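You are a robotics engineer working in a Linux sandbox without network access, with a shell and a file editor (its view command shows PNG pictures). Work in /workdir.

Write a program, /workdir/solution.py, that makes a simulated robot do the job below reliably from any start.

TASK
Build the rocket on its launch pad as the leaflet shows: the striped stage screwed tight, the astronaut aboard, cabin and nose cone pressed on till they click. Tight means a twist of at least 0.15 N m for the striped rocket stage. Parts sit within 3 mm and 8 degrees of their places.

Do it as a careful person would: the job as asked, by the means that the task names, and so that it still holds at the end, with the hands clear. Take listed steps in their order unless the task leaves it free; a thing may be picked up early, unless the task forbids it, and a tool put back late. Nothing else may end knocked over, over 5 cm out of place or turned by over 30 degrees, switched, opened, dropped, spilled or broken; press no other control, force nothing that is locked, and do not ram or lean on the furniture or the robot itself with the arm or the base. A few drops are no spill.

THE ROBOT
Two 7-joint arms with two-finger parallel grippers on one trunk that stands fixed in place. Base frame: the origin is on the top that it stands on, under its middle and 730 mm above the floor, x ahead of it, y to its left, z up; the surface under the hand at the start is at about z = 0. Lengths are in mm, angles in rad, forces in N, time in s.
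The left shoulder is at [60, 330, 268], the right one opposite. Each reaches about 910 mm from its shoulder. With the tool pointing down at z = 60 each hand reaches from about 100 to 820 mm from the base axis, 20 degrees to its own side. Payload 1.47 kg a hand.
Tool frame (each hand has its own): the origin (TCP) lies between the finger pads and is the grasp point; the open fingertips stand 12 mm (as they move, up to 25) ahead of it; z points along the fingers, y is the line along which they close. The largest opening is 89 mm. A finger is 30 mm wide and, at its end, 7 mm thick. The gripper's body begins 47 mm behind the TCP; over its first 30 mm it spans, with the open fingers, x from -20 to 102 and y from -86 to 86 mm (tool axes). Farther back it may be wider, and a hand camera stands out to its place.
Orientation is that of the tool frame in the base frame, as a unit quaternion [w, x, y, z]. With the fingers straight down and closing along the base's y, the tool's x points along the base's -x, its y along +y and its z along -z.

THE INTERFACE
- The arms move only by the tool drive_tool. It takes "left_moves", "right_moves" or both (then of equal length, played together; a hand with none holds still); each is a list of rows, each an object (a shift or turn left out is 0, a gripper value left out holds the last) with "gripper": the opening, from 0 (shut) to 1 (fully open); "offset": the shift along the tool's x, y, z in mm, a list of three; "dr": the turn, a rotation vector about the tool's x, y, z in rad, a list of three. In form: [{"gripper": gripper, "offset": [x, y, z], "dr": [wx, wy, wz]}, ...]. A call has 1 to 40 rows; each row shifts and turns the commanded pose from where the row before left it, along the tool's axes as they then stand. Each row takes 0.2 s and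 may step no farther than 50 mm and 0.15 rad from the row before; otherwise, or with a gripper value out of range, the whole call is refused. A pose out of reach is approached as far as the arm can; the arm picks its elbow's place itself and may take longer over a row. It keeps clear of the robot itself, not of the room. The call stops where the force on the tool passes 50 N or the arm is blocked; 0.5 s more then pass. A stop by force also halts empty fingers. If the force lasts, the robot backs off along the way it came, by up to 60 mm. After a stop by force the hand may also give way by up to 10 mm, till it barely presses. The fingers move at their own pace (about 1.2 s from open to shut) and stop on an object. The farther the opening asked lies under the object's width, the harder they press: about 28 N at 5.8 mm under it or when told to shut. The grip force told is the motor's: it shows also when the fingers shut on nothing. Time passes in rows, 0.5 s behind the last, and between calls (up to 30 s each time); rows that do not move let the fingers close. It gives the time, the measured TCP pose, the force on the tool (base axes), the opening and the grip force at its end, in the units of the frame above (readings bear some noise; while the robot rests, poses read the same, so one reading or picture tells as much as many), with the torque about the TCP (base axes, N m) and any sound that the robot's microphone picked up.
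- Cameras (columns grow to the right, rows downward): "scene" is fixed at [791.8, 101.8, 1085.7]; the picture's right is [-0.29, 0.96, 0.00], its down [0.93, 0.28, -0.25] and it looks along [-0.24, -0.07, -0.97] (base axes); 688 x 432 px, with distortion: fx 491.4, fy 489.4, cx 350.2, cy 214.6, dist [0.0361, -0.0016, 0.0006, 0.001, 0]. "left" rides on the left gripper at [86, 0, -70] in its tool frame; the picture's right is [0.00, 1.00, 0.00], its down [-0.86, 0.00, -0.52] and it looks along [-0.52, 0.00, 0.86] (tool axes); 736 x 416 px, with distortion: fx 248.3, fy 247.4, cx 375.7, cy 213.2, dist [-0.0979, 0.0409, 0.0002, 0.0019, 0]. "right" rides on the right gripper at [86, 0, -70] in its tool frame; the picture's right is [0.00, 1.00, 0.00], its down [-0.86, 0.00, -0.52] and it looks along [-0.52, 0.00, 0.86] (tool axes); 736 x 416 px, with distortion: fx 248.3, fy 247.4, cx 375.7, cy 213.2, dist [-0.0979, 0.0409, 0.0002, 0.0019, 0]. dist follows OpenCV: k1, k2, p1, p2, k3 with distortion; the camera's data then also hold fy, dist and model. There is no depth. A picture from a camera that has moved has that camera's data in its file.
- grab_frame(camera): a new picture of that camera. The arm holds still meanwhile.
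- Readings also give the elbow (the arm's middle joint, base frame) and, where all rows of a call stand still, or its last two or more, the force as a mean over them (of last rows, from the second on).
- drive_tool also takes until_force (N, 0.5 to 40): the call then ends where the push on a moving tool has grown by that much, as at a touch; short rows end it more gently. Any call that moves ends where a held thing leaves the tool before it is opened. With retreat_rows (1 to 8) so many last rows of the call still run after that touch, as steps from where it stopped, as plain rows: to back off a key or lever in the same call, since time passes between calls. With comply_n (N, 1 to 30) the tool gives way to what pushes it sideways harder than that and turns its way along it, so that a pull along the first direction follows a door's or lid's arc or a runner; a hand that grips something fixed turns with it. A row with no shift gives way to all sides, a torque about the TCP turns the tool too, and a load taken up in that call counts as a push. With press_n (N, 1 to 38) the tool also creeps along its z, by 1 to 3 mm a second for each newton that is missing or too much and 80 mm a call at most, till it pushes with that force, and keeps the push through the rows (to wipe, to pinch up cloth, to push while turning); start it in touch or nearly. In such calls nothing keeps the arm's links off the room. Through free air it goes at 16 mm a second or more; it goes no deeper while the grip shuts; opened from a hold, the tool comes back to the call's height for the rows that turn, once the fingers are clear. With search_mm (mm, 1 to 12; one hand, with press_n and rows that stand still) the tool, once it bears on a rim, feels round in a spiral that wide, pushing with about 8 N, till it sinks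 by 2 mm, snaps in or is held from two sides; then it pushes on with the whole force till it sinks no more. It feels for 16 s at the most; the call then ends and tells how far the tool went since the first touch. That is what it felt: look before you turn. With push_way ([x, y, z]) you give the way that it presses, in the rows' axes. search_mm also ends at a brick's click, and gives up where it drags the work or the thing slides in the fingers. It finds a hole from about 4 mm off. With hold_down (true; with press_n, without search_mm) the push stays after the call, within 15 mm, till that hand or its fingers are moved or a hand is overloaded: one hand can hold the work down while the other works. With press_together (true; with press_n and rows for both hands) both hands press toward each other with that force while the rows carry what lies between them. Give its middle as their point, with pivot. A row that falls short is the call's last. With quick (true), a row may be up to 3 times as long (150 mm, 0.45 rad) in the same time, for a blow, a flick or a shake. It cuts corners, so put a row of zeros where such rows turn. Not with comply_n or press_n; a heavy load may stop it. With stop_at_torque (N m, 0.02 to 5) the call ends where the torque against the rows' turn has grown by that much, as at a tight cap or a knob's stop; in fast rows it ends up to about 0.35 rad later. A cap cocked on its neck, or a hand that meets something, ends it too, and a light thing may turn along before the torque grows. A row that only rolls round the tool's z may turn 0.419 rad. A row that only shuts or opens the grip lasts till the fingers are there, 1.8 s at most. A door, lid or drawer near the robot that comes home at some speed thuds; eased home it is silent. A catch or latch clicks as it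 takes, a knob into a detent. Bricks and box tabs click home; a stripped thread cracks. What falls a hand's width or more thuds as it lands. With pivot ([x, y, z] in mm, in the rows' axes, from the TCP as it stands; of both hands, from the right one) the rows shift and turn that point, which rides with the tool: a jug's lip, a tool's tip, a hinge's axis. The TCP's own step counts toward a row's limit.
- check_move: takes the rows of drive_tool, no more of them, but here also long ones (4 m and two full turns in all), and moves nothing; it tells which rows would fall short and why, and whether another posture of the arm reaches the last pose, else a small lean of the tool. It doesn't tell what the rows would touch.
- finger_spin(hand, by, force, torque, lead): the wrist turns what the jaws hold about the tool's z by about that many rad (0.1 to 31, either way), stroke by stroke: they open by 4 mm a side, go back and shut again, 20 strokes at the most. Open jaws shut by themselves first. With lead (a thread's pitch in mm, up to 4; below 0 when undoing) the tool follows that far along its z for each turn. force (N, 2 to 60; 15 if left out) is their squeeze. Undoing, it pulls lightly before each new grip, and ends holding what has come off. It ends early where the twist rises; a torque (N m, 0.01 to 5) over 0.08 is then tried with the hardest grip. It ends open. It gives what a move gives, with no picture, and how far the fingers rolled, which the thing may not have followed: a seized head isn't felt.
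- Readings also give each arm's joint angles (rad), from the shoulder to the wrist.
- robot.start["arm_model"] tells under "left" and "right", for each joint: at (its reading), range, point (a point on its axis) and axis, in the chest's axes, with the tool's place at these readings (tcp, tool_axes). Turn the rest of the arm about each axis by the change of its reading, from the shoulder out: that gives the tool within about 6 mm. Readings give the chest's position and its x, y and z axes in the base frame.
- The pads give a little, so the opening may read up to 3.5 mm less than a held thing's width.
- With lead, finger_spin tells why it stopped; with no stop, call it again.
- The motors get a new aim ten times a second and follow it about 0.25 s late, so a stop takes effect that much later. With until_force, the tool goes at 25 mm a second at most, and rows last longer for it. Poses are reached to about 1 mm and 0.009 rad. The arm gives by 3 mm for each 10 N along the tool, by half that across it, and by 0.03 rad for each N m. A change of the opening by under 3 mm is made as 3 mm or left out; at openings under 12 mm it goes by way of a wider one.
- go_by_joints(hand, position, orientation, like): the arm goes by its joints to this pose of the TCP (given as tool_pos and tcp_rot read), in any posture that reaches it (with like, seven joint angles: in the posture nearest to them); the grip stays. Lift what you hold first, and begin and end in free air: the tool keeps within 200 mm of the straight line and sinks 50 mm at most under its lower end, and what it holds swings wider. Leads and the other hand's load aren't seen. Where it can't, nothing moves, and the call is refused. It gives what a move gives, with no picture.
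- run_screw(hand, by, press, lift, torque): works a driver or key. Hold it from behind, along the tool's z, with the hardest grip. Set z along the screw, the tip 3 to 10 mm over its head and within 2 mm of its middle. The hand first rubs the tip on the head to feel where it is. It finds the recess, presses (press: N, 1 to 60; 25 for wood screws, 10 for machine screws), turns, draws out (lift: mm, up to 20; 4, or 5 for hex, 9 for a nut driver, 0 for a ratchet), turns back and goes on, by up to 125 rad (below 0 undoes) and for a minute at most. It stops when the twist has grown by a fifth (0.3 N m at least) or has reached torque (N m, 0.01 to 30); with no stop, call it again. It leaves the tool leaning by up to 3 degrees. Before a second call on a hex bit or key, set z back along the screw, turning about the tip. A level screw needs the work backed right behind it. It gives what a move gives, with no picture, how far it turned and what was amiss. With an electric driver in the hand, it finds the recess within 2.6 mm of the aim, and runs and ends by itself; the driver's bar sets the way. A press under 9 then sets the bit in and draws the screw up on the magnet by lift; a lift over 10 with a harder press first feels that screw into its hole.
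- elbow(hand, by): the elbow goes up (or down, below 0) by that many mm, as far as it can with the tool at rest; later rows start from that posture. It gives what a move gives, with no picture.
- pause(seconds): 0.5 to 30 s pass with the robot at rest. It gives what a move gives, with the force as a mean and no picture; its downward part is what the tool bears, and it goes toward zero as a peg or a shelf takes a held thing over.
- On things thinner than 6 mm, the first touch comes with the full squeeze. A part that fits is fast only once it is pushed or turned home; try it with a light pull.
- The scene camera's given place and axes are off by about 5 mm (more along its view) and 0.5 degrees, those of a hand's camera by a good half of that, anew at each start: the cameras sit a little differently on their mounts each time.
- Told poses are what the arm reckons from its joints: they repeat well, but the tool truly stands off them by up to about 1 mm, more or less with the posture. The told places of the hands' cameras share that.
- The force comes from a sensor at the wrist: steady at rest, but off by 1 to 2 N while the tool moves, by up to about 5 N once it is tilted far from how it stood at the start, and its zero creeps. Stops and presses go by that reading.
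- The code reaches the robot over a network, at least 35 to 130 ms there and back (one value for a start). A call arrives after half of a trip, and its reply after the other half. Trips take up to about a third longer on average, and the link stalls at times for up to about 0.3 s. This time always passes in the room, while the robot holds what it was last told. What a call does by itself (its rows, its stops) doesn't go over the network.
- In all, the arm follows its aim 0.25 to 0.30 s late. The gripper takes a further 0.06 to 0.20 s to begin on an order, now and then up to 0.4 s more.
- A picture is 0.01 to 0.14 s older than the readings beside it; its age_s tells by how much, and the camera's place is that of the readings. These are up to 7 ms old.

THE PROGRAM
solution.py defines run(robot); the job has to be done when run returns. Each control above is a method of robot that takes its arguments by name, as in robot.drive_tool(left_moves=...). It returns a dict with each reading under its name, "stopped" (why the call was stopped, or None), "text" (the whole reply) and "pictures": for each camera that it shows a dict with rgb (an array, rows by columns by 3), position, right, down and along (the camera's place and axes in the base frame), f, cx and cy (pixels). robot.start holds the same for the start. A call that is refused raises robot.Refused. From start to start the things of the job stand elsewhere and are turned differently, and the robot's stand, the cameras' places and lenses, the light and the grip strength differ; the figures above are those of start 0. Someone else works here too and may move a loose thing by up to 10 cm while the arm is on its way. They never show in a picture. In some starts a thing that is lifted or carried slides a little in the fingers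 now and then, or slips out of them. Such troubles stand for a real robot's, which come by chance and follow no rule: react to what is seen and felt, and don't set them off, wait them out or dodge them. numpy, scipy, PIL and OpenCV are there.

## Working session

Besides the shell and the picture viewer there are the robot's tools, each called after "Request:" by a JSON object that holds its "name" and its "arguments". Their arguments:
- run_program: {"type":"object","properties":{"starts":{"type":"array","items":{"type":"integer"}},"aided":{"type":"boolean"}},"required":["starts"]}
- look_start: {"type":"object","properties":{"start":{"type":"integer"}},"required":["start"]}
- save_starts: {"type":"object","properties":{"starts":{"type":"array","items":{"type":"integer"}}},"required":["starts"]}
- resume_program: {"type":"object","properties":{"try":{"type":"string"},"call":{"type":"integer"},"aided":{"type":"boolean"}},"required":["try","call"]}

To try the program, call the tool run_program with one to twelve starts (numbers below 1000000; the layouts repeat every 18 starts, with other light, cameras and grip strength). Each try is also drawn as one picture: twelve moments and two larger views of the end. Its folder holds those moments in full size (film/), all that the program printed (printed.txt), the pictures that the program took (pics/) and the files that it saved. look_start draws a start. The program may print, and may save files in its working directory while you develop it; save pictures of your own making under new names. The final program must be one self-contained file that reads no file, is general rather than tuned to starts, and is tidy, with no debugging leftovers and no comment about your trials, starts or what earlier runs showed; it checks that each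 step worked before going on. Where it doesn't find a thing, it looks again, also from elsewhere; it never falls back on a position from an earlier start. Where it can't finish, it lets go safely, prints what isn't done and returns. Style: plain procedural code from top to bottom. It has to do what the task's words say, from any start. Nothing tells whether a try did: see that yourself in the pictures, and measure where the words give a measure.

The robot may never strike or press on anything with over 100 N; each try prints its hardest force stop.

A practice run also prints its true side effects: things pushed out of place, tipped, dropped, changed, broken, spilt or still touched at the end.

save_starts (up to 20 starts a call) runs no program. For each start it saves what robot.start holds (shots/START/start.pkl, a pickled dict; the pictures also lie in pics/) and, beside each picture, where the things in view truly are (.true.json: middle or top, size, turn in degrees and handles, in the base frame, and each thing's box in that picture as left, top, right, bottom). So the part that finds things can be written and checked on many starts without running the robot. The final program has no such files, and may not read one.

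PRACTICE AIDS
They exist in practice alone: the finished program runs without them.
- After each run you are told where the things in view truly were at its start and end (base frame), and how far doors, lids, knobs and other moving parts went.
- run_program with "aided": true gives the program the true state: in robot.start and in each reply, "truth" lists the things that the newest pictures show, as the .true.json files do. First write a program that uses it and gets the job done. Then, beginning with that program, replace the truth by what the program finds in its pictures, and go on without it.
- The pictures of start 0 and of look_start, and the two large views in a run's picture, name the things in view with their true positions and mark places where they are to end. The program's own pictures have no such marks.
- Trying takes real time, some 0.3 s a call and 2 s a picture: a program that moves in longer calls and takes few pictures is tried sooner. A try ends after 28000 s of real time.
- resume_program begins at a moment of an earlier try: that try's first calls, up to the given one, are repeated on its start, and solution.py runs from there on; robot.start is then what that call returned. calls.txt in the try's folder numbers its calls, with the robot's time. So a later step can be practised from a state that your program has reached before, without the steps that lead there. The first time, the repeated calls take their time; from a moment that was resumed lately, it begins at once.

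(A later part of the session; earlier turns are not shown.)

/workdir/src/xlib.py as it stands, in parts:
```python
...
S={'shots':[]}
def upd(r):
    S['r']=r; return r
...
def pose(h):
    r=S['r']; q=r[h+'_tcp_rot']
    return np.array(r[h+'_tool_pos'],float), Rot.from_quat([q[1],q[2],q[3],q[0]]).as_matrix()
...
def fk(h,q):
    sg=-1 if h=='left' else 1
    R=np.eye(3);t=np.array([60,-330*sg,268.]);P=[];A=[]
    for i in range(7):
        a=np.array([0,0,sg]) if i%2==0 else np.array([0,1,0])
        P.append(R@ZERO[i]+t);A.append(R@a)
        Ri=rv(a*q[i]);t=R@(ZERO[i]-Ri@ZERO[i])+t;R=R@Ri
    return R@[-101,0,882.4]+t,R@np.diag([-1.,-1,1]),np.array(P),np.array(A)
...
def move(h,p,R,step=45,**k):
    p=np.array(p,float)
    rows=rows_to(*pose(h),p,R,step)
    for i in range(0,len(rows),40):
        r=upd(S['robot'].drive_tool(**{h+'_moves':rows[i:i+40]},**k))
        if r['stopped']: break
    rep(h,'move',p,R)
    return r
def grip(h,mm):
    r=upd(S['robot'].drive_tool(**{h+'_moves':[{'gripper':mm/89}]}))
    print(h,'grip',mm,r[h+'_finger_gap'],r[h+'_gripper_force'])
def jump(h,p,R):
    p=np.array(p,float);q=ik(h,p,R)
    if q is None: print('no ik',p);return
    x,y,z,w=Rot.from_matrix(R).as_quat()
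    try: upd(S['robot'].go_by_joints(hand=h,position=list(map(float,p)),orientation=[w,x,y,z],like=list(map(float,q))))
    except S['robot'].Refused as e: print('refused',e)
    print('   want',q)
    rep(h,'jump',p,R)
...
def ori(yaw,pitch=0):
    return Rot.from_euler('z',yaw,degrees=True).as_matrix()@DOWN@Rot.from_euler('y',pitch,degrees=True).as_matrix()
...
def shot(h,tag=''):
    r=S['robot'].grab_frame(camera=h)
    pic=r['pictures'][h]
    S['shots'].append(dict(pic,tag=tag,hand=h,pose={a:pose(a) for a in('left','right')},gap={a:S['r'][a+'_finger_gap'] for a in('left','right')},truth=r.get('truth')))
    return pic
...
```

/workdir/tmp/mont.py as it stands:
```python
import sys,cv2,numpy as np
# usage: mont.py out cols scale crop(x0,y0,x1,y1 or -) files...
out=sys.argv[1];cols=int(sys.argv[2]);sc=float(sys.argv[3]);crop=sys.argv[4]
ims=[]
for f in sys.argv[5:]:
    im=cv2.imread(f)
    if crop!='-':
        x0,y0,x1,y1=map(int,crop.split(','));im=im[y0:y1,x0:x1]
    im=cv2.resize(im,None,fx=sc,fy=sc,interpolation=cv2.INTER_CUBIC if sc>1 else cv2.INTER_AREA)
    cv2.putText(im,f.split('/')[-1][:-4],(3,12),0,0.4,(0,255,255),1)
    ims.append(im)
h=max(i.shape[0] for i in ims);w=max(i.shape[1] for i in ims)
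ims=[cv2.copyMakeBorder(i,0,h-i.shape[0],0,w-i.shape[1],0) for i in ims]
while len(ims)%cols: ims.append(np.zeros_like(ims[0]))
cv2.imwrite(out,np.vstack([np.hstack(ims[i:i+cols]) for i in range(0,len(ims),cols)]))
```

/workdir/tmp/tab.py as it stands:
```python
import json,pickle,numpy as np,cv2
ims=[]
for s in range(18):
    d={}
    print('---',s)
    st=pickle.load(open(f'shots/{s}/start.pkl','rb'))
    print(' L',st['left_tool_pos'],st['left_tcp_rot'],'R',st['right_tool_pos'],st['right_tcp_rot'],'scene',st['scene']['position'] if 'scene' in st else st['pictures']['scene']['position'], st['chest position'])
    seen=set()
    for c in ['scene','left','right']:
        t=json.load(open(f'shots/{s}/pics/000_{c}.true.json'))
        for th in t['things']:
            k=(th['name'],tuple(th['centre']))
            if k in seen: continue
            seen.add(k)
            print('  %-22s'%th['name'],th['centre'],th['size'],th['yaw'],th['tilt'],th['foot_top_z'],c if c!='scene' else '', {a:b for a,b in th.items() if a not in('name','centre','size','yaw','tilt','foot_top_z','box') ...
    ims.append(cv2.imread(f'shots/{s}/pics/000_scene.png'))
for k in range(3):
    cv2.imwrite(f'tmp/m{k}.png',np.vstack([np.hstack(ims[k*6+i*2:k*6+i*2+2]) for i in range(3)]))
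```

View /workdir/runs/005_start0/film.png

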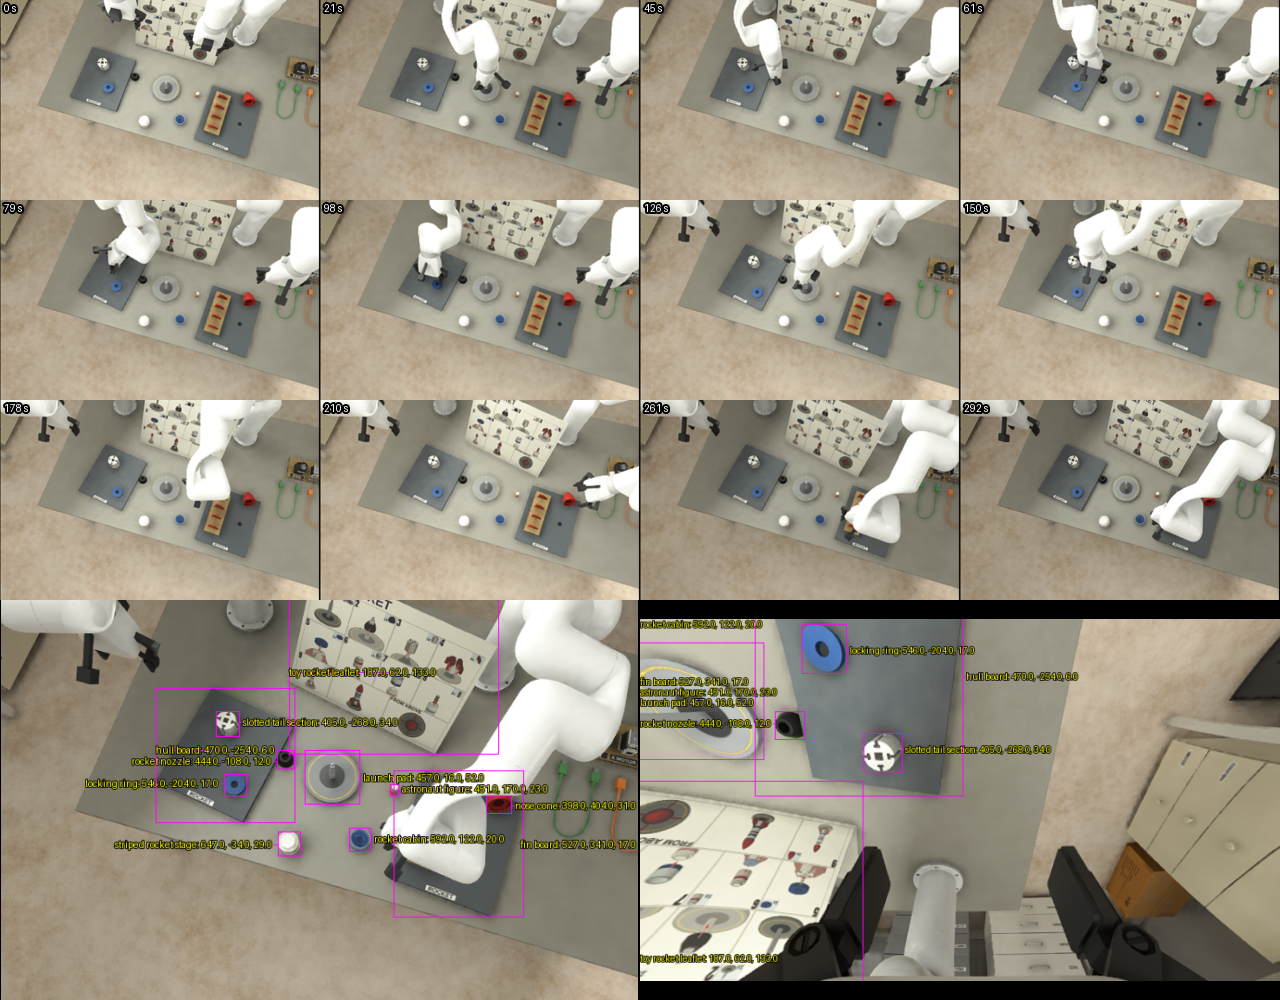

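```bash
cd /workdir
cat > tmp/core0.py <<'E'
import numpy as np, cv2, pickle
from scipy.spatial.transform import Rotation as Rot
np.set_printoptions(precision=2,suppress=True,linewidth=160)
def rv(w): return Rot.from_rotvec(w).as_matrix()
def load(run):
    sh=pickle.load(open(f'/workdir/runs/{run}/shots.pkl','rb'))
    for s in sh:
        A=np.array([s['right'],s['down'],s['along']]);u,_,v=np.linalg.svd(A);s['A0']=u@v;s['C0']=np.array(s['position'])
    return sh
CAL={'left':np.zeros(6),'right':np.zeros(6),'scene':np.zeros(6)}
def cam(s):
    f=CAL[s['hand']]
    return s['C0']+s['A0'].T@f[:3], rv(f[3:]).T@s['A0']
def project(s,P):
    C,A=cam(s);X=(P-C)@A.T;x=X[...,0]/X[...,2];y=X[...,1]/X[...,2];k1,k2,p1,p2,k3=s['dist'];r=x*x+y*y;g=1+r*(k1+r*(k2+r*k3))
    return np.stack([s['f']*(x*g+2*p1*x*y+p2*(r+2*x*x))+s['cx'],s['fy']*(y*g+p1*(r+2*y*y)+2*p2*x*y)+s['cy']],-1)
def plane(s,o,u,v,ur,vr,ppm=6):
    a=np.arange(ur[0],ur[1],1/ppm);b=np.arange(vr[1],vr[0],-1/ppm)
    P=np.array(o)+a[None,:,None]*np.array(u)+b[:,None,None]*np.array(v)
    m=project(s,P).astype(np.float32)
    return cv2.remap(s['rgb'][...,::-1].copy(),m[...,0],m[...,1],cv2.INTER_CUBIC)
def grid(im,ur,vr,ppm=6,st=10):
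    im=im.copy()
    for a in range(int(np.ceil(ur[0]/st))*st,ur[1],st):
        x=int((a-ur[0])*ppm);cv2.putText(im,str(a),(x+1,10),0,.35,(0,255,255),1);im[::6,x]=(0,255,255)
    for b in range(int(np.ceil(vr[0]/st))*st,vr[1],st):
        y=min(int((vr[1]-b)*ppm),len(im)-1);cv2.putText(im,str(b),(1,y-1),0,.35,(0,255,255),1);im[y,::6]=(0,255,255)
    return im
E
cat > tmp/t1.py <<'E'
from core0 import *
for run in('004_start0','005_start0'):
  sh=load(run)
  for h in('left','right'):
    T=[];W=[]
    for s in sh:
        if s['hand']==h:
            p,R=s['pose'][h];T.append(R.T@(s['C0']-p));W.append((s['A0']@R).ravel())
    if T: print(h,len(T),np.mean(T,0),np.std(T,0),np.round(np.mean(W,0)*1e4))
print([(i,s['hand'][0],s['tag']) for i,s in enumerate(sh)])
E
cd tmp; python3 t1.py; cd ..;  sed -n '51,112p' runs/005_start0/printed.txt | cut -c1-150 | awk 'NR<6|| NR>40'
```

```text
left 20 [ 85.86   0.04 -69.99] [0.25 0.39 0.22] [  -10. 10000.     1. -8559.    -8. -5171. -5171.    -6.  8559.]
left 64 [ 85.8    0.14 -69.94] [0.28 0.36 0.23] [   -5. 10000.     0. -8557.    -4. -5174. -5174.    -3.  8557.]
right 36 [ 85.96  -0.1  -69.74] [0.36 0.37 0.33] [   -3. 10000.    -1. -8559.    -3. -5172. -5172.    -0.  8559.]
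[(0, 'r', 'pad'), (1, 'r', 'pad'), (2, 'r', 'pad'), (3, 'r', 'pad'), (4, 'r', 'pad'), (5, 'r', 'pad'), (6, 'r', 'pad'), (7, 'r', 'pad'), (8, 'r', 'pad'), (9, 'r', 'pad'), (10, 'r', 'pad'), (11, 'r', 'pad'), (12, 'r', 'nozzle'), (13, 'r', 'nozzle'), (14, 'r', 'nozzle'), (15, 'r', 'nozzle'), (16, 'r', 'nozzle'), (17, 'r', 'nozzle'), (18, 'r', 'tail'), (19, 'r', 'tail'), (20, 'r', 'tail'), (21, 'r', 'tail'), (22, 'r', 'tail'), (23, 'r', 'tail'), (24, 'r', 'ring'), (25, 'r', 'ring'), (26, 'r', 'ring'), (27, 'r', 'ring'), (28, 'r', 'ring'), (29, 'r', 'ring'), (30, 'r', 'stage'), (31, 'r', 'stage'), (32, 'r', 'stage'), (33, 'r', 'stage'), (34, 'r', 'stage'), (35, 'r', 'stage'), (36, 'l', 'pad'), (37, 'l', 'pad'), (38, 'l', 'pad'), (39, 'l', 'pad'), (40, 'l', 'pad'), (41, 'l', 'pad'), (42, 'l', 'pad'), (43, 'l', 'pad'), (44, 'l', 'pad'), (45, 'l', 'pad'), (46, 'l', 'pad'), (47, 'l', 'pad'), (48, 'l', 'cabin'), (49, 'l', 'cabin'), (50, 'l', 'cabin'), (51, 'l', 'cabin'), (52, 'l', 'cabin'), (53, 'l', 'cabin'), (54, 'l', 'man'), (55, 'l', 'man'), (56, 'l', 'man'), (57, 'l', 'man'), (58, 'l', 'man'), (59, 'l', 'man'), (60, 'l', 'nose'), (61, 'l', 'nose'), (62, 'l', 'nose'), (63, 'l', 'nose'), (64, 'l', 'nose'), (65, 'l', 'nose'), (66, 'l', 'fin'), (67, 'l', 'fin'), (68, 'l', 'fin'), (69, 'l', 'fin'), (70, 'l', 'fin'), (71, 'l', 'fin'), (72, 'l', 't'), (73, 'l', 't'), (74, 'l', 't'), (75, 'l', 't'), (76, 'l', 't'), (77, 'l', 't'), (78, 'l', 't'), (79, 'l', 't'), (80, 'l', 't'), (81, 'l', 't'), (82, 'l', 't'), (83, 'l', 't'), (84, 'l', 't'), (85, 'l', 't'), (86, 'l', 't'), (87, 'l', 't'), (88, 'l', 't'), (89, 'l', 't'), (90, 'l', 't'), (91, 'l', 't'), (92, 'l', 't'), (93, 'l', 't'), (94, 'l', 'fing'), (95, 'l', 'fing'), (96, 'l', 'fing'), (97, 'l', 'fing'), (98, 'l', 'fing'), (99, 'l',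 'fing')]
left move [457.  16. 260.] err [ 0.4  1.1 -0.4] [-2.  0. -0.] None [ 0.16  0.12  0.54  1.83 -0.06  1.21  0.71] t 121.5
left move [456.  14. 146.] err [-0.7 -0.5  1.5] [-1. -6.  4.] None [ 0.06  0.27  0.66  2.01 -0.21  0.93 -1.1 ] t 125.7
left move [458.  15. 146.] err [ 0.2  0.  -0.2] [-1.  3. -8.] None [ 0.18  0.25  0.52  2.02 -0.15  0.91 -0.09] t 128.1
left move [459.  16. 146.] err [-0.7 -0.3 -0.7] [-2. -2.  4.] None [ 0.3   0.23  0.39  2.02 -0.11  0.91  0.92] t 130.4
left move [458.  18. 146.] err [ 0.2 -0.1  0.2] [-6.  1. -1.] None [ 0.41  0.22  0.27  2.03 -0.08  0.9   1.94] t 132.8
left move [581. 260. 101.] err [-72.   64.1  22.4] [-119.   -4. 1359.] None [ 3.04 -0.5  -3.08  1.67 -3.05 -0.93  2.91] t 217.3
left move [625. 275. 130.] err [-106.    45.2   -5.9] [-80. 411. 149.] None [ 3.05 -0.56 -3.08  1.58 -3.05 -0.99  2.93] t 218.2
left move [550. 275.  74.] err [-22.9  34.8  36.8] [-109. -378.   68.] None [ 3.07 -0.48 -3.08  1.73 -3.05 -0.78  2.97] t 219.4
left move [574. 310.  74.] err [-0.  -0.6  0.3] [4. 2. 2.] None [ 2.53 -0.85 -2.57  1.49 -2.97 -0.82  1.58] t 221.9
left move [587. 275. 183.] err [ -4.1  13.5 -37.8] [-119.  163.  410.] None [ 3.07 -0.66 -3.03  1.34 -3.05 -1.01  2.7 ] t 224.1
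left move [600.   0. 150.] err [-17.5 285.   -5. ] [-127.  170.  402.] None [ 3.07 -0.66 -3.03  1.35 -3.04 -1.    2.71] t 224.9
TEST
{} 1 [582.5 285.1 145. ] [ 0.   0.  -0.1] [-0.01  0.18 -0.21] [0.2, -0.2, 0.1]
{} 1 [582.5 285.1 145. ] [ 0.   0.  -0.1] [-0.07  0.13 -0.24] [0.1, -0.2, 0.2]
{} 1 [582.5 285.1 145. ] [ 0.   0.  -0.1] [-0.03  0.18 -0.3 ] [0.1, -0.4, -0.1]
{} 1 [582.5 285.1 145. ] [ 0.   0.  -0.1] [-0.03  0.13 -0.32] [0.2, -0.3, 0.3]
{'offset': [0.3, 0, 0]} 1 [582.5 285.1 145. ] [ 0.   0.  -0.1] [-0.01  0.18 -0.21] [0.3, -0.4, 0.1]
{'offset': [0.3, 0, 0]} 1 [582.5 285.1 145. ] [ 0.   0.  -0.1] [-0.01  0.13 -0.21] [0.3, -0.3, 0.1]
{'offset': [0.3, 0, 0]} 1 [582.6 284.2 145.8] [ 0.3 -1.   0.9] [ 0.07  0.16 -0.31] [0.2, -0.2, 0.2]
{'offset': [0.3, 0, 0]} 1 [582.6 284.3 145.7] [ 0.3 -0.9  0.9] [-0.01  0.16 -0.19] [0.4, -0.3, 0.1]
{'offset': [0, 0, 5]} 1 [584.3 283.4 140.4] [ 1.9 -1.7 -4.5] [-0.13  0.44 -0.57] [0.3, -0.3, 0.2]
{'offset': [0, 0, 5]} 1 [584.2 283.5 135.6] [ 2.  -1.7 -9.5] [-0.5   0.3  -0.37] [0.6, -0.4, 0.2]
{'offset': [0, 0, 5]} 1 [584.7 282.3 130.4] [  2.4  -2.6 -14.4] [-0.1   0.66 -0.45] [0.3, -0.2, 0.5]
{'offset': [0, 0, 5]} 1 [586.1 281.6 125.8] [  3.6  -3.4 -18.7] [-0.2  -0.27 -0.56] [-0.1, -0.4, 0.2]
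{'offset': [0, 0, -5]} 4 [585.1 282.7 131.1] [  2.7  -2.6 -13.8] [-0.1   0.14 -0.47] [0.1, -0.5, 0.2]
{'offset': [0, 0, -5]} 4 [584.9 282.9 135.1] [ 2.4 -2.4 -9.6] [-0.21  0.12 -0.41] [0.1, -0.5, 0.2]
{'offset': [0, 0, -5]} 4 [584.  283.8 140.5] [ 1.7 -1.2 -4.3] [-0.3   0.41 -0.34] [0.1, 0.0, 0.2]
```

```bash
cd /workdir/tmp; grep -h "stopped in" ../runs/005_start0/printed.txt | cut -c60-600 | head -3; cat > t2.py <<'E'
from core0 import *
sh=load('005_start0')
g=lambda s:cv2.cvtColor(s['rgb'],cv2.COLOR_RGB2GRAY)
a=g(sh[72]);pts=cv2.goodFeaturesToTrack(a[:240],60,0.05,8)
base=sh[72]
# back-project points on z=~34 plane roughly
for i in range(73,94):
    q,st,_=cv2.calcOpticalFlowPyrLK(a,g(sh[i]),pts,None)
    d=np.median((q-pts)[:,0],0)
    print(i,d,base['A0']@(sh[i]['C0']-base['C0']))
E
python3 t2.py
```

```text
  -3. -761.] stopped in row 4 (right hand): the arm was blocked (upper arm on something outside); the commanded pose is now the measured one [ 0.56  1.06  0.33  1.01  2.22 -0.98 -1.64] t 113.2
180.] stopped in row 10 (left hand): the arm was blocked (upper arm on something outside); the commanded pose is now the measured one [ 0.72  1.06 -1.    0.96 -2.24 -1.39  2.9 ] t 171.2
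702.] stopped in row 6 (left hand): the arm was blocked (upper arm on something outside); the commanded pose is now the measured one [ 1.28  1.2  -1.52  1.91 -1.92 -1.41  3.08] t 179.5
73 [ 0.   -0.01] [-0.01 -0.03  0.09]
74 [-0.01  0.03] [-0.01 -0.03  0.09]
75 [ 0.04 -0.  ] [-0.01 -0.03  0.09]
76 [-0. -0.] [-0.01 -0.03  0.09]
77 [ 0.   -0.01] [-0.01 -0.03  0.09]
78 [0.01 0.01] [-0.01 -0.03  0.09]
79 [-0.68  0.65] [ 0.87 -0.35 -1.01]
80 [-0.5   0.64] [ 0.78 -0.31 -1.  ]
81 [-1.56  3.64] [ 0.4  -3.85  3.43]
82 [-2.23  4.15] [-0.09 -5.65  8.07]
83 [-3.95  5.86] [ 0.14 -8.04 12.46]
84 [-4.74  8.49] [  0.01 -10.87  16.  ]
85 [-2.95  6.31] [ 0.07 -8.09 11.79]
86 [-3.32  5.19] [ 0.38 -6.31  7.98]
87 [-1.27  3.01] [ 0.04 -3.41  3.35]
88 [0.71 1.26] [-0.11 -0.85 -0.96]
89 [0.11 1.61] [ 0.72 -0.74 -0.74]
90 [0.13 1.39] [ 0.63 -0.7  -0.73]
91 [-0.25  2.01] [ 1.04 -0.99 -0.8 ]
92 [0.12 2.06] [ 1.04 -0.99 -0.8 ]
93 [-0.3   1.75] [ 1.04 -0.99 -0.8 ]
```

```bash
cd /workdir; cat > src/x1.py <<'E'
MOUNT=np.array([[0,1,0],[-.8559,0,-.5172],[-.5172,0,.8559]])
def main(robot):
    h='left'
    t0=time.time()
    jump(h,[560,60,150],ori(180))
    print('real',time.time()-t0)
    cp,cR=np.array([560,60,150.]),ori(180)
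    def tp(n):
        t0=time.time()
        s=shot(h,'t');A=np.array([s['right'],s['down'],s['along']]);R=A.T@MOUNT;p=s['position']-R@[86,0,-70]
        q,Q=pose(h);jp,jR=fk(h,S['r'][h+'_joint angles'])[:2]
        f=lambda X:Rot.from_matrix(X@cR.T).as_rotvec()*1000
        print('%-12s'%n,'cam',p-cp,f(R),'read',q-cp,f(Q).round(1),'fk',jp-cp,f(jR).round(1),round(time.time()-t0,1))
    tp('start')
    for rows in [[{}]]*2+[[{'offset':[.3,0,0]}]]*7+[[{'offset':[0,0,5]}]]*4+[[{'offset':[0,0,-5]},{},{},{}]]*3+[[{'offset':[0,0,.5]}]*10]*2+[[{'dr':[0,0,.005]}]]*4+[[{'dr':[0,0,.1]}]]*3+[[{'offset':[0,30,0]}],[{'offset':[0,-30,0]}]]*2:
        upd(robot.drive_tool(left_moves=rows))
        for r in rows:
            cp=cp+cR@np.array(r.get('offset',[0,0,0]));cR=cR@rv(r.get('dr',[0,0,0]))
        tp(str(list(rows[0].values())).replace(' ','')+str(len(rows)))
    upd(robot.pause(seconds=2));tp('pause')
    for g in (89,70,50,30,10,0):
        move(h,[650,40,32],ori(180));grip(h,g);shot(h,'fing')
        r=move(h,[650,40,5],ori(180),step=1,until_force=3)
        print('TOUCH',g,r['left_tool_pos'],r['left_wrist_force'],r['stopped'])
    print(r['text'])
    move(h,[650,40,145],ori(180))
E
cat src/xlib.py src/x1.py > solution.py
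```

```text
(no output)
```

Request:
{"name": "run_program", "arguments": {"starts": [0], "aided": true}}

```text
start 0: the program ran to its end; ended at 76 s after 87 calls; force stops 0; side effects: none; picture: runs/006_start0/film.png
truly, at the start (base frame, mm): launch pad middle [457.0, 16.0, 52.0], turned 115.0 degrees; rocket nozzle middle [441.0, -149.0, 12.0], turned -55.0 degrees; slotted tail section middle [431.0, -313.0, 34.0], turned -164.0 degrees; locking ring middle [534.0, -254.0, 17.0], turned 102.0 degrees; rocket fin middle [587.0, 275.0, 43.0], turned 85.0 degrees; rocket fin middle [537.0, 279.0, 43.0], turned 85.0 degrees; rocket fin middle [488.0, 283.0, 43.0], turned 85.0 degrees; rocket fin middle [438.0, 287.0, 43.0], turned 85.0 degrees; astronaut figure middle [451.0, 170.0, 23.0], turned -25.0 degrees; striped rocket stage middle [647.0, -34.0, 29.0], turned 164.0 degrees; rocket cabin middle [592.0, 122.0, 20.0], turned 91.0 degrees; nose cone middle [398.0, 404.0, 31.0], turned -147.0 degrees; toy rocket leaflet middle [174.0, 6.0, 133.0], turned 89.0 degrees; hull board middle [491.0, -296.0, 6.0], turned 88.0 degrees; fin board middle [527.0, 341.0, 17.0], turned 85.0 degrees
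truly, at the end (base frame, mm): launch pad middle [457.0, 16.0, 52.0], turned 115.0 degrees; rocket nozzle middle [441.0, -149.0, 12.0], turned -55.0 degrees; slotted tail section middle [431.0, -313.0, 34.0], turned -164.0 degrees; locking ring middle [534.0, -254.0, 17.0], turned 102.0 degrees; rocket fin middle [587.0, 275.0, 43.0], turned 85.0 degrees; rocket fin middle [537.0, 279.0, 43.0], turned 85.0 degrees; rocket fin middle [488.0, 283.0, 43.0], turned 85.0 degrees; rocket fin middle [438.0, 287.0, 43.0], turned 85.0 degrees; astronaut figure middle [451.0, 170.0, 23.0], turned -25.0 degrees; striped rocket stage middle [658.0, -49.0, 29.0], turned 158.0 degrees; rocket cabin middle [592.0, 122.0, 20.0], turned 91.0 degrees; nose cone middle [398.0, 404.0, 31.0], turned -147.0 degrees; fin board middle [527.0, 341.0, 17.0], turned 85.0 degrees; toy rocket leaflet middle [174.0, 6.0, 133.0], turned 89.0 degrees; hull board middle [491.0, -296.0, 6.0], turned 88.0 degrees
 [649.6, 40.0, 25.0] [-0.1, 0.3, 0.7] stopped in row 10 (left hand): the force on the tool changed by as much as was asked; the commanded pose now lies on the row's line, as far along as the tool got
left move [650.  40.  32.] err [ 0.5  0.7 -0.4] [-2. -6. -0.] None [ 0.46  0.88 -0.    1.31  0.01  0.95  0.45] t 65.2
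left grip 10 10.0 0.1
left move [650.  40.   5.] err [ 0.3  0.4 20.4] [ 2. -0. -0.] stopped in row 10 (left hand): the force on the tool changed by as much as was asked; the commanded pose now lies on the row's line, as far along as the tool got [ 0.46  0.89 -0.01  1.32  0.    0.94  0.46] t 69.2
TOUCH 10 [650.3, 40.4, 25.4] [0.0, 0.2, 0.5] stopped in row 10 (left hand): the force on the tool changed by as much as was asked; the commanded pose now lies on the row's line, as far along as the tool got
left move [650.  40.  32.] err [-0.2 -0.2 -1.3] [ 2. -0. -0.] None [ 0.46  0.88 -0.01  1.32  0.    0.95  0.46] t 70.0
left grip 0 0.0 22.2
left move [650.  40.   5.] err [ 0.3 -0.1 19.5] [ 2. -0. -0.] stopped in row 11 (left hand): the force on the tool changed by as much as was asked; the commanded pose now lies on the row's line, as far along as the tool got [ 0.46  0.89 -0.01  1.32  0.    0.94  0.46] t 74.1
TOUCH 0 [650.3, 39.9, 24.5] [-0.3, 0.2, 0.6] stopped in row 11 (left hand): the force on the tool changed by as much as was asked; the commanded pose now lies on the row's line, as far along as the tool got
time_s: 74.1
left_tool_pos: [650.3, 39.9, 24.5]
left_tcp_rot: [-0.001, 1.0, 0.0, 0.0]
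left_wrist_force: [-0.3, 0.2, 0.6]
left_wrist_torque: [-0.01, 0.0, -0.01]
left_finger_gap: 0.0
left_gripper_force: 22.7
left_joint angles: [0.461, 0.888, -0.005, 1.319, 0.002, 0.935, 0.457]
left_elbow: [293.2, 213.9, 412.0]
right_tool_pos: [349.6, -176.2, 332.5]
right_tcp_rot: [0.0, 0.0, 1.0, 0.0]
right_wrist_force: [0.2, -0.3, 0.0]
right_wrist_torque: [0.05, 0.03, 0.0]
right_finger_gap: 88.8
right_gripper_force: 0.1
right_joint angles: [1.07, -0.579, -0.428, 2.213, -0.23, 1.468, -2.412]
right_elbow: [21.0, -446.0, 539.1]
left joints allow a turn about the tool's z of: [3.84, -2.967]
chest position: [-0.0, -0.0, 268.0]
chest axes: [[1.0, 0.0, 0.0], [0.0, 1.0, 0.0], [0.0, 0.0, 1.0]]
stopped in row 11 (left hand): the force on the tool changed by as much as was asked; the commanded pose now lies on the row's line, as far along as the tool got
left move [650.  40. 145.] err [-0.3  0.  -0.3] [-4.  0. -0.] None [ 0.46  0.73 -0.    1.23  0.01  1.18  0.45] t 76.1
```

```bash
cd /workdir; head -36 runs/006_start0/printed.txt; grep TOUCH runs/006_start0/printed.txt | cut -c1-250
```

```text
   want [ 0.5   0.4   0.    1.74 -0.    1.    0.5 ]
left jump [560.  60. 150.] err [0.  0.3 0.2] [ 0.  0. -4.] None [ 0.49  0.4   0.    1.75 -0.    1.    0.5 ] t 4.1
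real 2.395495891571045
start        cam [-0.41  0.68 -0.09] [-0.37  0.14  3.44] read [0.  0.3 0.2] [0. 0. 4.] fk [ 0.54  1.46 -0.47] [0.6 0.1 5.2] 0.9
[]1          cam [-0.58  0.56  0.09] [-0.56 -0.17  2.41] read [-0.2  0.4  0.2] [0. 0. 4.] fk [0.74 1.35 0.67] [-0.3 -1.6  5.2] 1.6
[]1          cam [-0.59  0.56  0.09] [-0.51 -0.09  2.41] read [-0.2  0.4  0.1] [0. 0. 4.] fk [0.74 1.35 0.67] [-0.3 -1.6  5.2] 0.9
[[0.3,0,0]]1 cam [-0.89  0.55  0.09] [-0.49 -0.09  2.45] read [-0.5  0.4  0.1] [0. 0. 4.] fk [0.44 1.35 0.67] [-0.3 -1.6  5.2] 0.9
[[0.3,0,0]]1 cam [ 0.21 -0.18 -0.02] [-0.71 -0.22  2.63] read [ 0.5 -0.3  0.1] [0. 0. 4.] fk [1.67 0.53 0.59] [-0.8 -2.5  5.2] 1.1
[[0.3,0,0]]1 cam [-0.19 -0.18  0.08] [-0.79 -0.22  2.59] read [ 0.1 -0.3  0.1] [0. 0. 4.] fk [ 0.73  0.88 -0.22] [ 0.2 -0.8  5.2] 1.0
[[0.3,0,0]]1 cam [-0.49 -0.18 -0.02] [-0.74 -0.22  2.59] read [-0.1 -0.3  0.1] [0. 0. 4.] fk [ 0.43  0.88 -0.22] [ 0.2 -0.8  5.2] 0.8
[[0.3,0,0]]1 cam [-0.79 -0.18 -0.02] [-0.71 -0.22  2.68] read [-0.4 -0.3  0.1] [0. 0. 4.] fk [ 0.13  0.88 -0.22] [ 0.2 -0.8  5.2] 1.1
[[0.3,0,0]]1 cam [0.09 0.01 0.21] [-0.76  0.14  2.71] read [ 0.3  0.  -0.1] [0. 0. 4.] fk [0.8  0.36 0.52] [-0.3 -1.6  3.2] 0.8
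[[0.3,0,0]]1 cam [-0.31 -0.08  0.2 ] [-0.71  0.    2.68] read [-0.1 -0.1  0. ] [0. 0. 4.] fk [-0.15  0.7  -0.29] [0.6 0.1 3.2] 1.1
[[0,0,5]]1   cam [-0.35  0.17 -0.14] [-0.45  0.72  2.24] read [-0.3  0.1 -0.3] [0. 0. 4.] fk [ 0.09  0.57 -0.4 ] [0.6 0.1 3.1] 0.9
[[0,0,5]]1   cam [-0.07 -0.36 -0.23] [-0.5  -0.39  2.62] read [ 0.1 -0.1 -0.2] [0. 0. 4.] fk [ 0.28  0.46 -0.49] [0.6 0.1 3.1] 1.1
[[0,0,5]]1   cam [-0.04 -0.   -0.14] [-0.19  0.63  2.26] read [ 0.3 -0.1 -0.4] [0. 0. 4.] fk [ 0.9   0.76 -0.51] [ 0.1 -0.7  4.1] 1.0
[[0,0,5]]1   cam [-0.27  0.17 -0.31] [-0.22  1.04  2.49] read [ 0.4 -0.4 -0.1] [0. 0. 4.] fk [-0.32  0.1  -1.14] [0.7 2.3 2.3] 1.5
[[0,0,-5]]4  cam [-0.61  0.29  0.61] [-0.5   0.14  2.08] read [-0.3  0.2  0.3] [0. 0. 4.] fk [ 0.16 -0.15  0.97] [-1.6 -2.1  2.3] 1.2
[[0,0,-5]]4  cam [-0.19  0.04 -0.22] [-0.77 -0.22  2.47] read [-0.1 -0.2 -0.1] [0. 0. 4.] fk [ 0.   -0.05 -0.49] [-0.1  0.5  2.3] 0.9
[[0,0,-5]]4  cam [-0.41  0.06 -0.39] [-0.59  0.14  2.32] read [ 0.   0.1 -0.3] [0. 0. 4.] fk [-0.4   0.18 -1.05] [-0.1  0.5  2.3] 1.0
[[0,0,0.5]]10 cam [-0.74  0.27  0.04] [-0.52  0.5   2.2 ] read [-0.4  0.1 -0.2] [0. 0. 4.] fk [-0.43  0.18 -0.16] [-0.1  0.5  2.3] 1.7
[[0,0,0.5]]10 cam [-0.92  0.18 -0.38] [-0.38  0.27  2.31] read [-0.2  0.3 -0.2] [0. 0. 4.] fk [-0.74  0.34 -0.97] [0.3 1.4 2.3] 0.9
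[[0,0,0.005]]1 cam [-0.81  0.31 -0.18] [-0.6   0.19 -1.41] read [-0.2  0.3 -0.1] [ 0.  0. -1.] fk [-0.67  0.47 -0.97] [ 0.3  1.4 -1.1] 0.9
[[0,0,0.005]]1 cam [-0.81  0.31 -0.18] [-0.52  0.19  3.64] read [-0.2  0.3 -0.1] [0. 0. 4.] fk [-0.67  0.47 -0.97] [0.3 1.4 3.9] 0.9
[[0,0,0.005]]1 cam [-0.51  0.36 -0.27] [-0.42  0.35 -0.07] read [-0.2  0.3 -0.2] [0. 0. 1.] fk [-0.67  0.46 -0.97] [-0.4  1.8  2.1] 1.4
[[0,0,0.005]]1 cam [-0.69  0.24 -0.39] [-0.43  0.15 -4.12] read [-0.2  0.3 -0.2] [ 0.  0. -4.] fk [-0.73 -0.17 -0.89] [-1.3  1.1 -2.8] 1.0
[[0,0,0.1]]1 cam [-0.72  0.19 -0.47] [-0.7   0.47  0.71] read [-0.3  0.2 -0.3] [0.  0.  1.9] fk [-0.61  0.02 -0.83] [-0.6  0.6  0.4] 1.0
[[0,0,0.1]]1 cam [-0.46  0.3  -0.48] [-0.2   0.27 -4.1 ] read [-0.2  0.3 -0.3] [ 0.   0.  -2.4] fk [-0.47  0.19 -0.72] [-0.1 -0.  -4.3] 1.0
[[0,0,0.1]]1 cam [-0.82 -0.03 -0.28] [-0.43  0.43 -1.86] read [-0.4  0.1 -0.4] [ 0.   0.  -1.4] fk [-0.31  0.36 -0.56] [ 0.5 -0.7 -3. ] 1.0
[[0,30,0]]1  cam [ 0.09  0.28 -0.66] [ 0.12  0.46 -0.49] read [ 0.54  0.88 -0.4 ] [0.  0.  0.6] fk [ 0.89  0.75 -0.06] [-0. -1.  1.] 0.8
[[0,-30,0]]1 cam [ 0.05  0.04 -0.59] [-0.68  0.43 -0.43] read [-0.5 -1.  -0.4] [-2.   0.3 -1.4] fk [ 0.05 -1.12 -0.13] [-1.2 -1.1 -2.7] 1.3
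[[0,30,0]]1  cam [ 0.01 -0.41 -0.39] [-0.13  0.25 -0.81] read [ 0.14 -0.42 -0.2 ] [ 0.   0.  -1.4] fk [-0.56 -0.21 -1.31] [ 1.5  2.6 -0.2] 0.9
[[0,-30,0]]1 cam [-0.74  0.38 -0.59] [-0.54  0.28 -0.75] read [-0.5 -0.2 -0.5] [-2.   0.3 -1.4] fk [-0.84 -0.67 -0.5 ] [-1.4  0.1 -2.6] 0.9
pause        cam [-0.73 -0.08 -0.59] [-0.37  0.23 -1.08] read [ 0.   0.2 -0.4] [ 0.   0.  -1.4] fk [-0.01  0.37 -0.93] [0.5 0.3 0.7] 1.0
left move [650.  40.  32.] err [ 0.2 -0.1  1.1] [ 2.  4. -0.] None [ 0.46  0.87 -0.01  1.33  0.    0.94  0.46] t 41.8
left grip 89 88.8 0.1
TOUCH 89 [650.1, 40.0, 14.7] [0.2, 0.1, 0.2] stopped in row 19 (left hand): the force on the tool changed by as much as was asked; the commanded pose now lies on the row's line, as far along as the tool got
TOUCH 70 [649.9, 39.7, 18.8] [0.2, 0.3, 0.4] stopped in row 17 (left hand): the force on the tool changed by as much as was asked; the commanded pose now lies on the row's line, as far along as the tool got
TOUCH 50 [649.9, 39.9, 23.0] [0.0, 0.7, 0.4] stopped in row 12 (left hand): the force on the tool changed by as much as was asked; the commanded pose now lies on the row's line, as far along as the tool got
TOUCH 30 [649.6, 40.0, 25.0] [-0.1, 0.3, 0.7] stopped in row 10 (left hand): the force on the tool changed by as much as was asked; the commanded pose now lies on the row's line, as far along as the tool got
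TOUCH 10 [650.3, 40.4, 25.4] [0.0, 0.2, 0.5] stopped in row 10 (left hand): the force on the tool changed by as much as was asked; the commanded pose now lies on the row's line, as far along as the tool got
TOUCH 0 [650.3, 39.9, 24.5] [-0.3, 0.2, 0.6] stopped in row 11 (left hand): the force on the tool changed by as much as was asked; the commanded pose now lies on the row's line, as far along as the tool got
```

```bash
cd /workdir/tmp
cat > t3.py <<'E'
from core0 import *
sh=load('005_start0');s4=load('004_start0')
X,Y,Z=np.eye(3)
ims=[]
def side(s,o,zr,w=35):
    C,A=cam(s);d=np.array(o)-C;d[2]=0;d/=np.linalg.norm(d);u=np.cross(d,Z)
    return grid(plane(s,o,u,Z,(-w,w),zr,5),(-w,w),zr,5)
def top(s,o,w=35,yaw=0):
    R=rv([0,0,np.radians(yaw)])
    return grid(plane(s,o,R[:,0],R[:,1],(-w,w),(-w,w),5),(-w,w),(-w,w),5)
ims=[side(sh[5],[457,16,0],(45,115)),side(sh[6],[457,16,0],(45,115)),top(sh[7],[457,16,90],yaw=115),top(sh[22],[431,-313,56],yaw=-164),
top(sh[16],[441,-149,24]),top(sh[25],[534,-254,22]),top(sh[19],[431,-313,56],yaw=-164),top(sh[23],[431,-313,56],yaw=-164)]
R=rv([0,0,np.radians(85)])
for s in (s4[12],s4[13],s4[11]): ims.append(grid(plane(s,[587,275,0],R[:,0],Z,(-35,35),(15,85),5),(-35,35),(15,85),5))
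ims.append(top(s4[10],[587,275,73],yaw=85))
cv2.imwrite('a.png',np.vstack([np.hstack(ims[i:i+4]) for i in (0,4,8)]))
E
python3 t3.py
```

```text
(no output)
```

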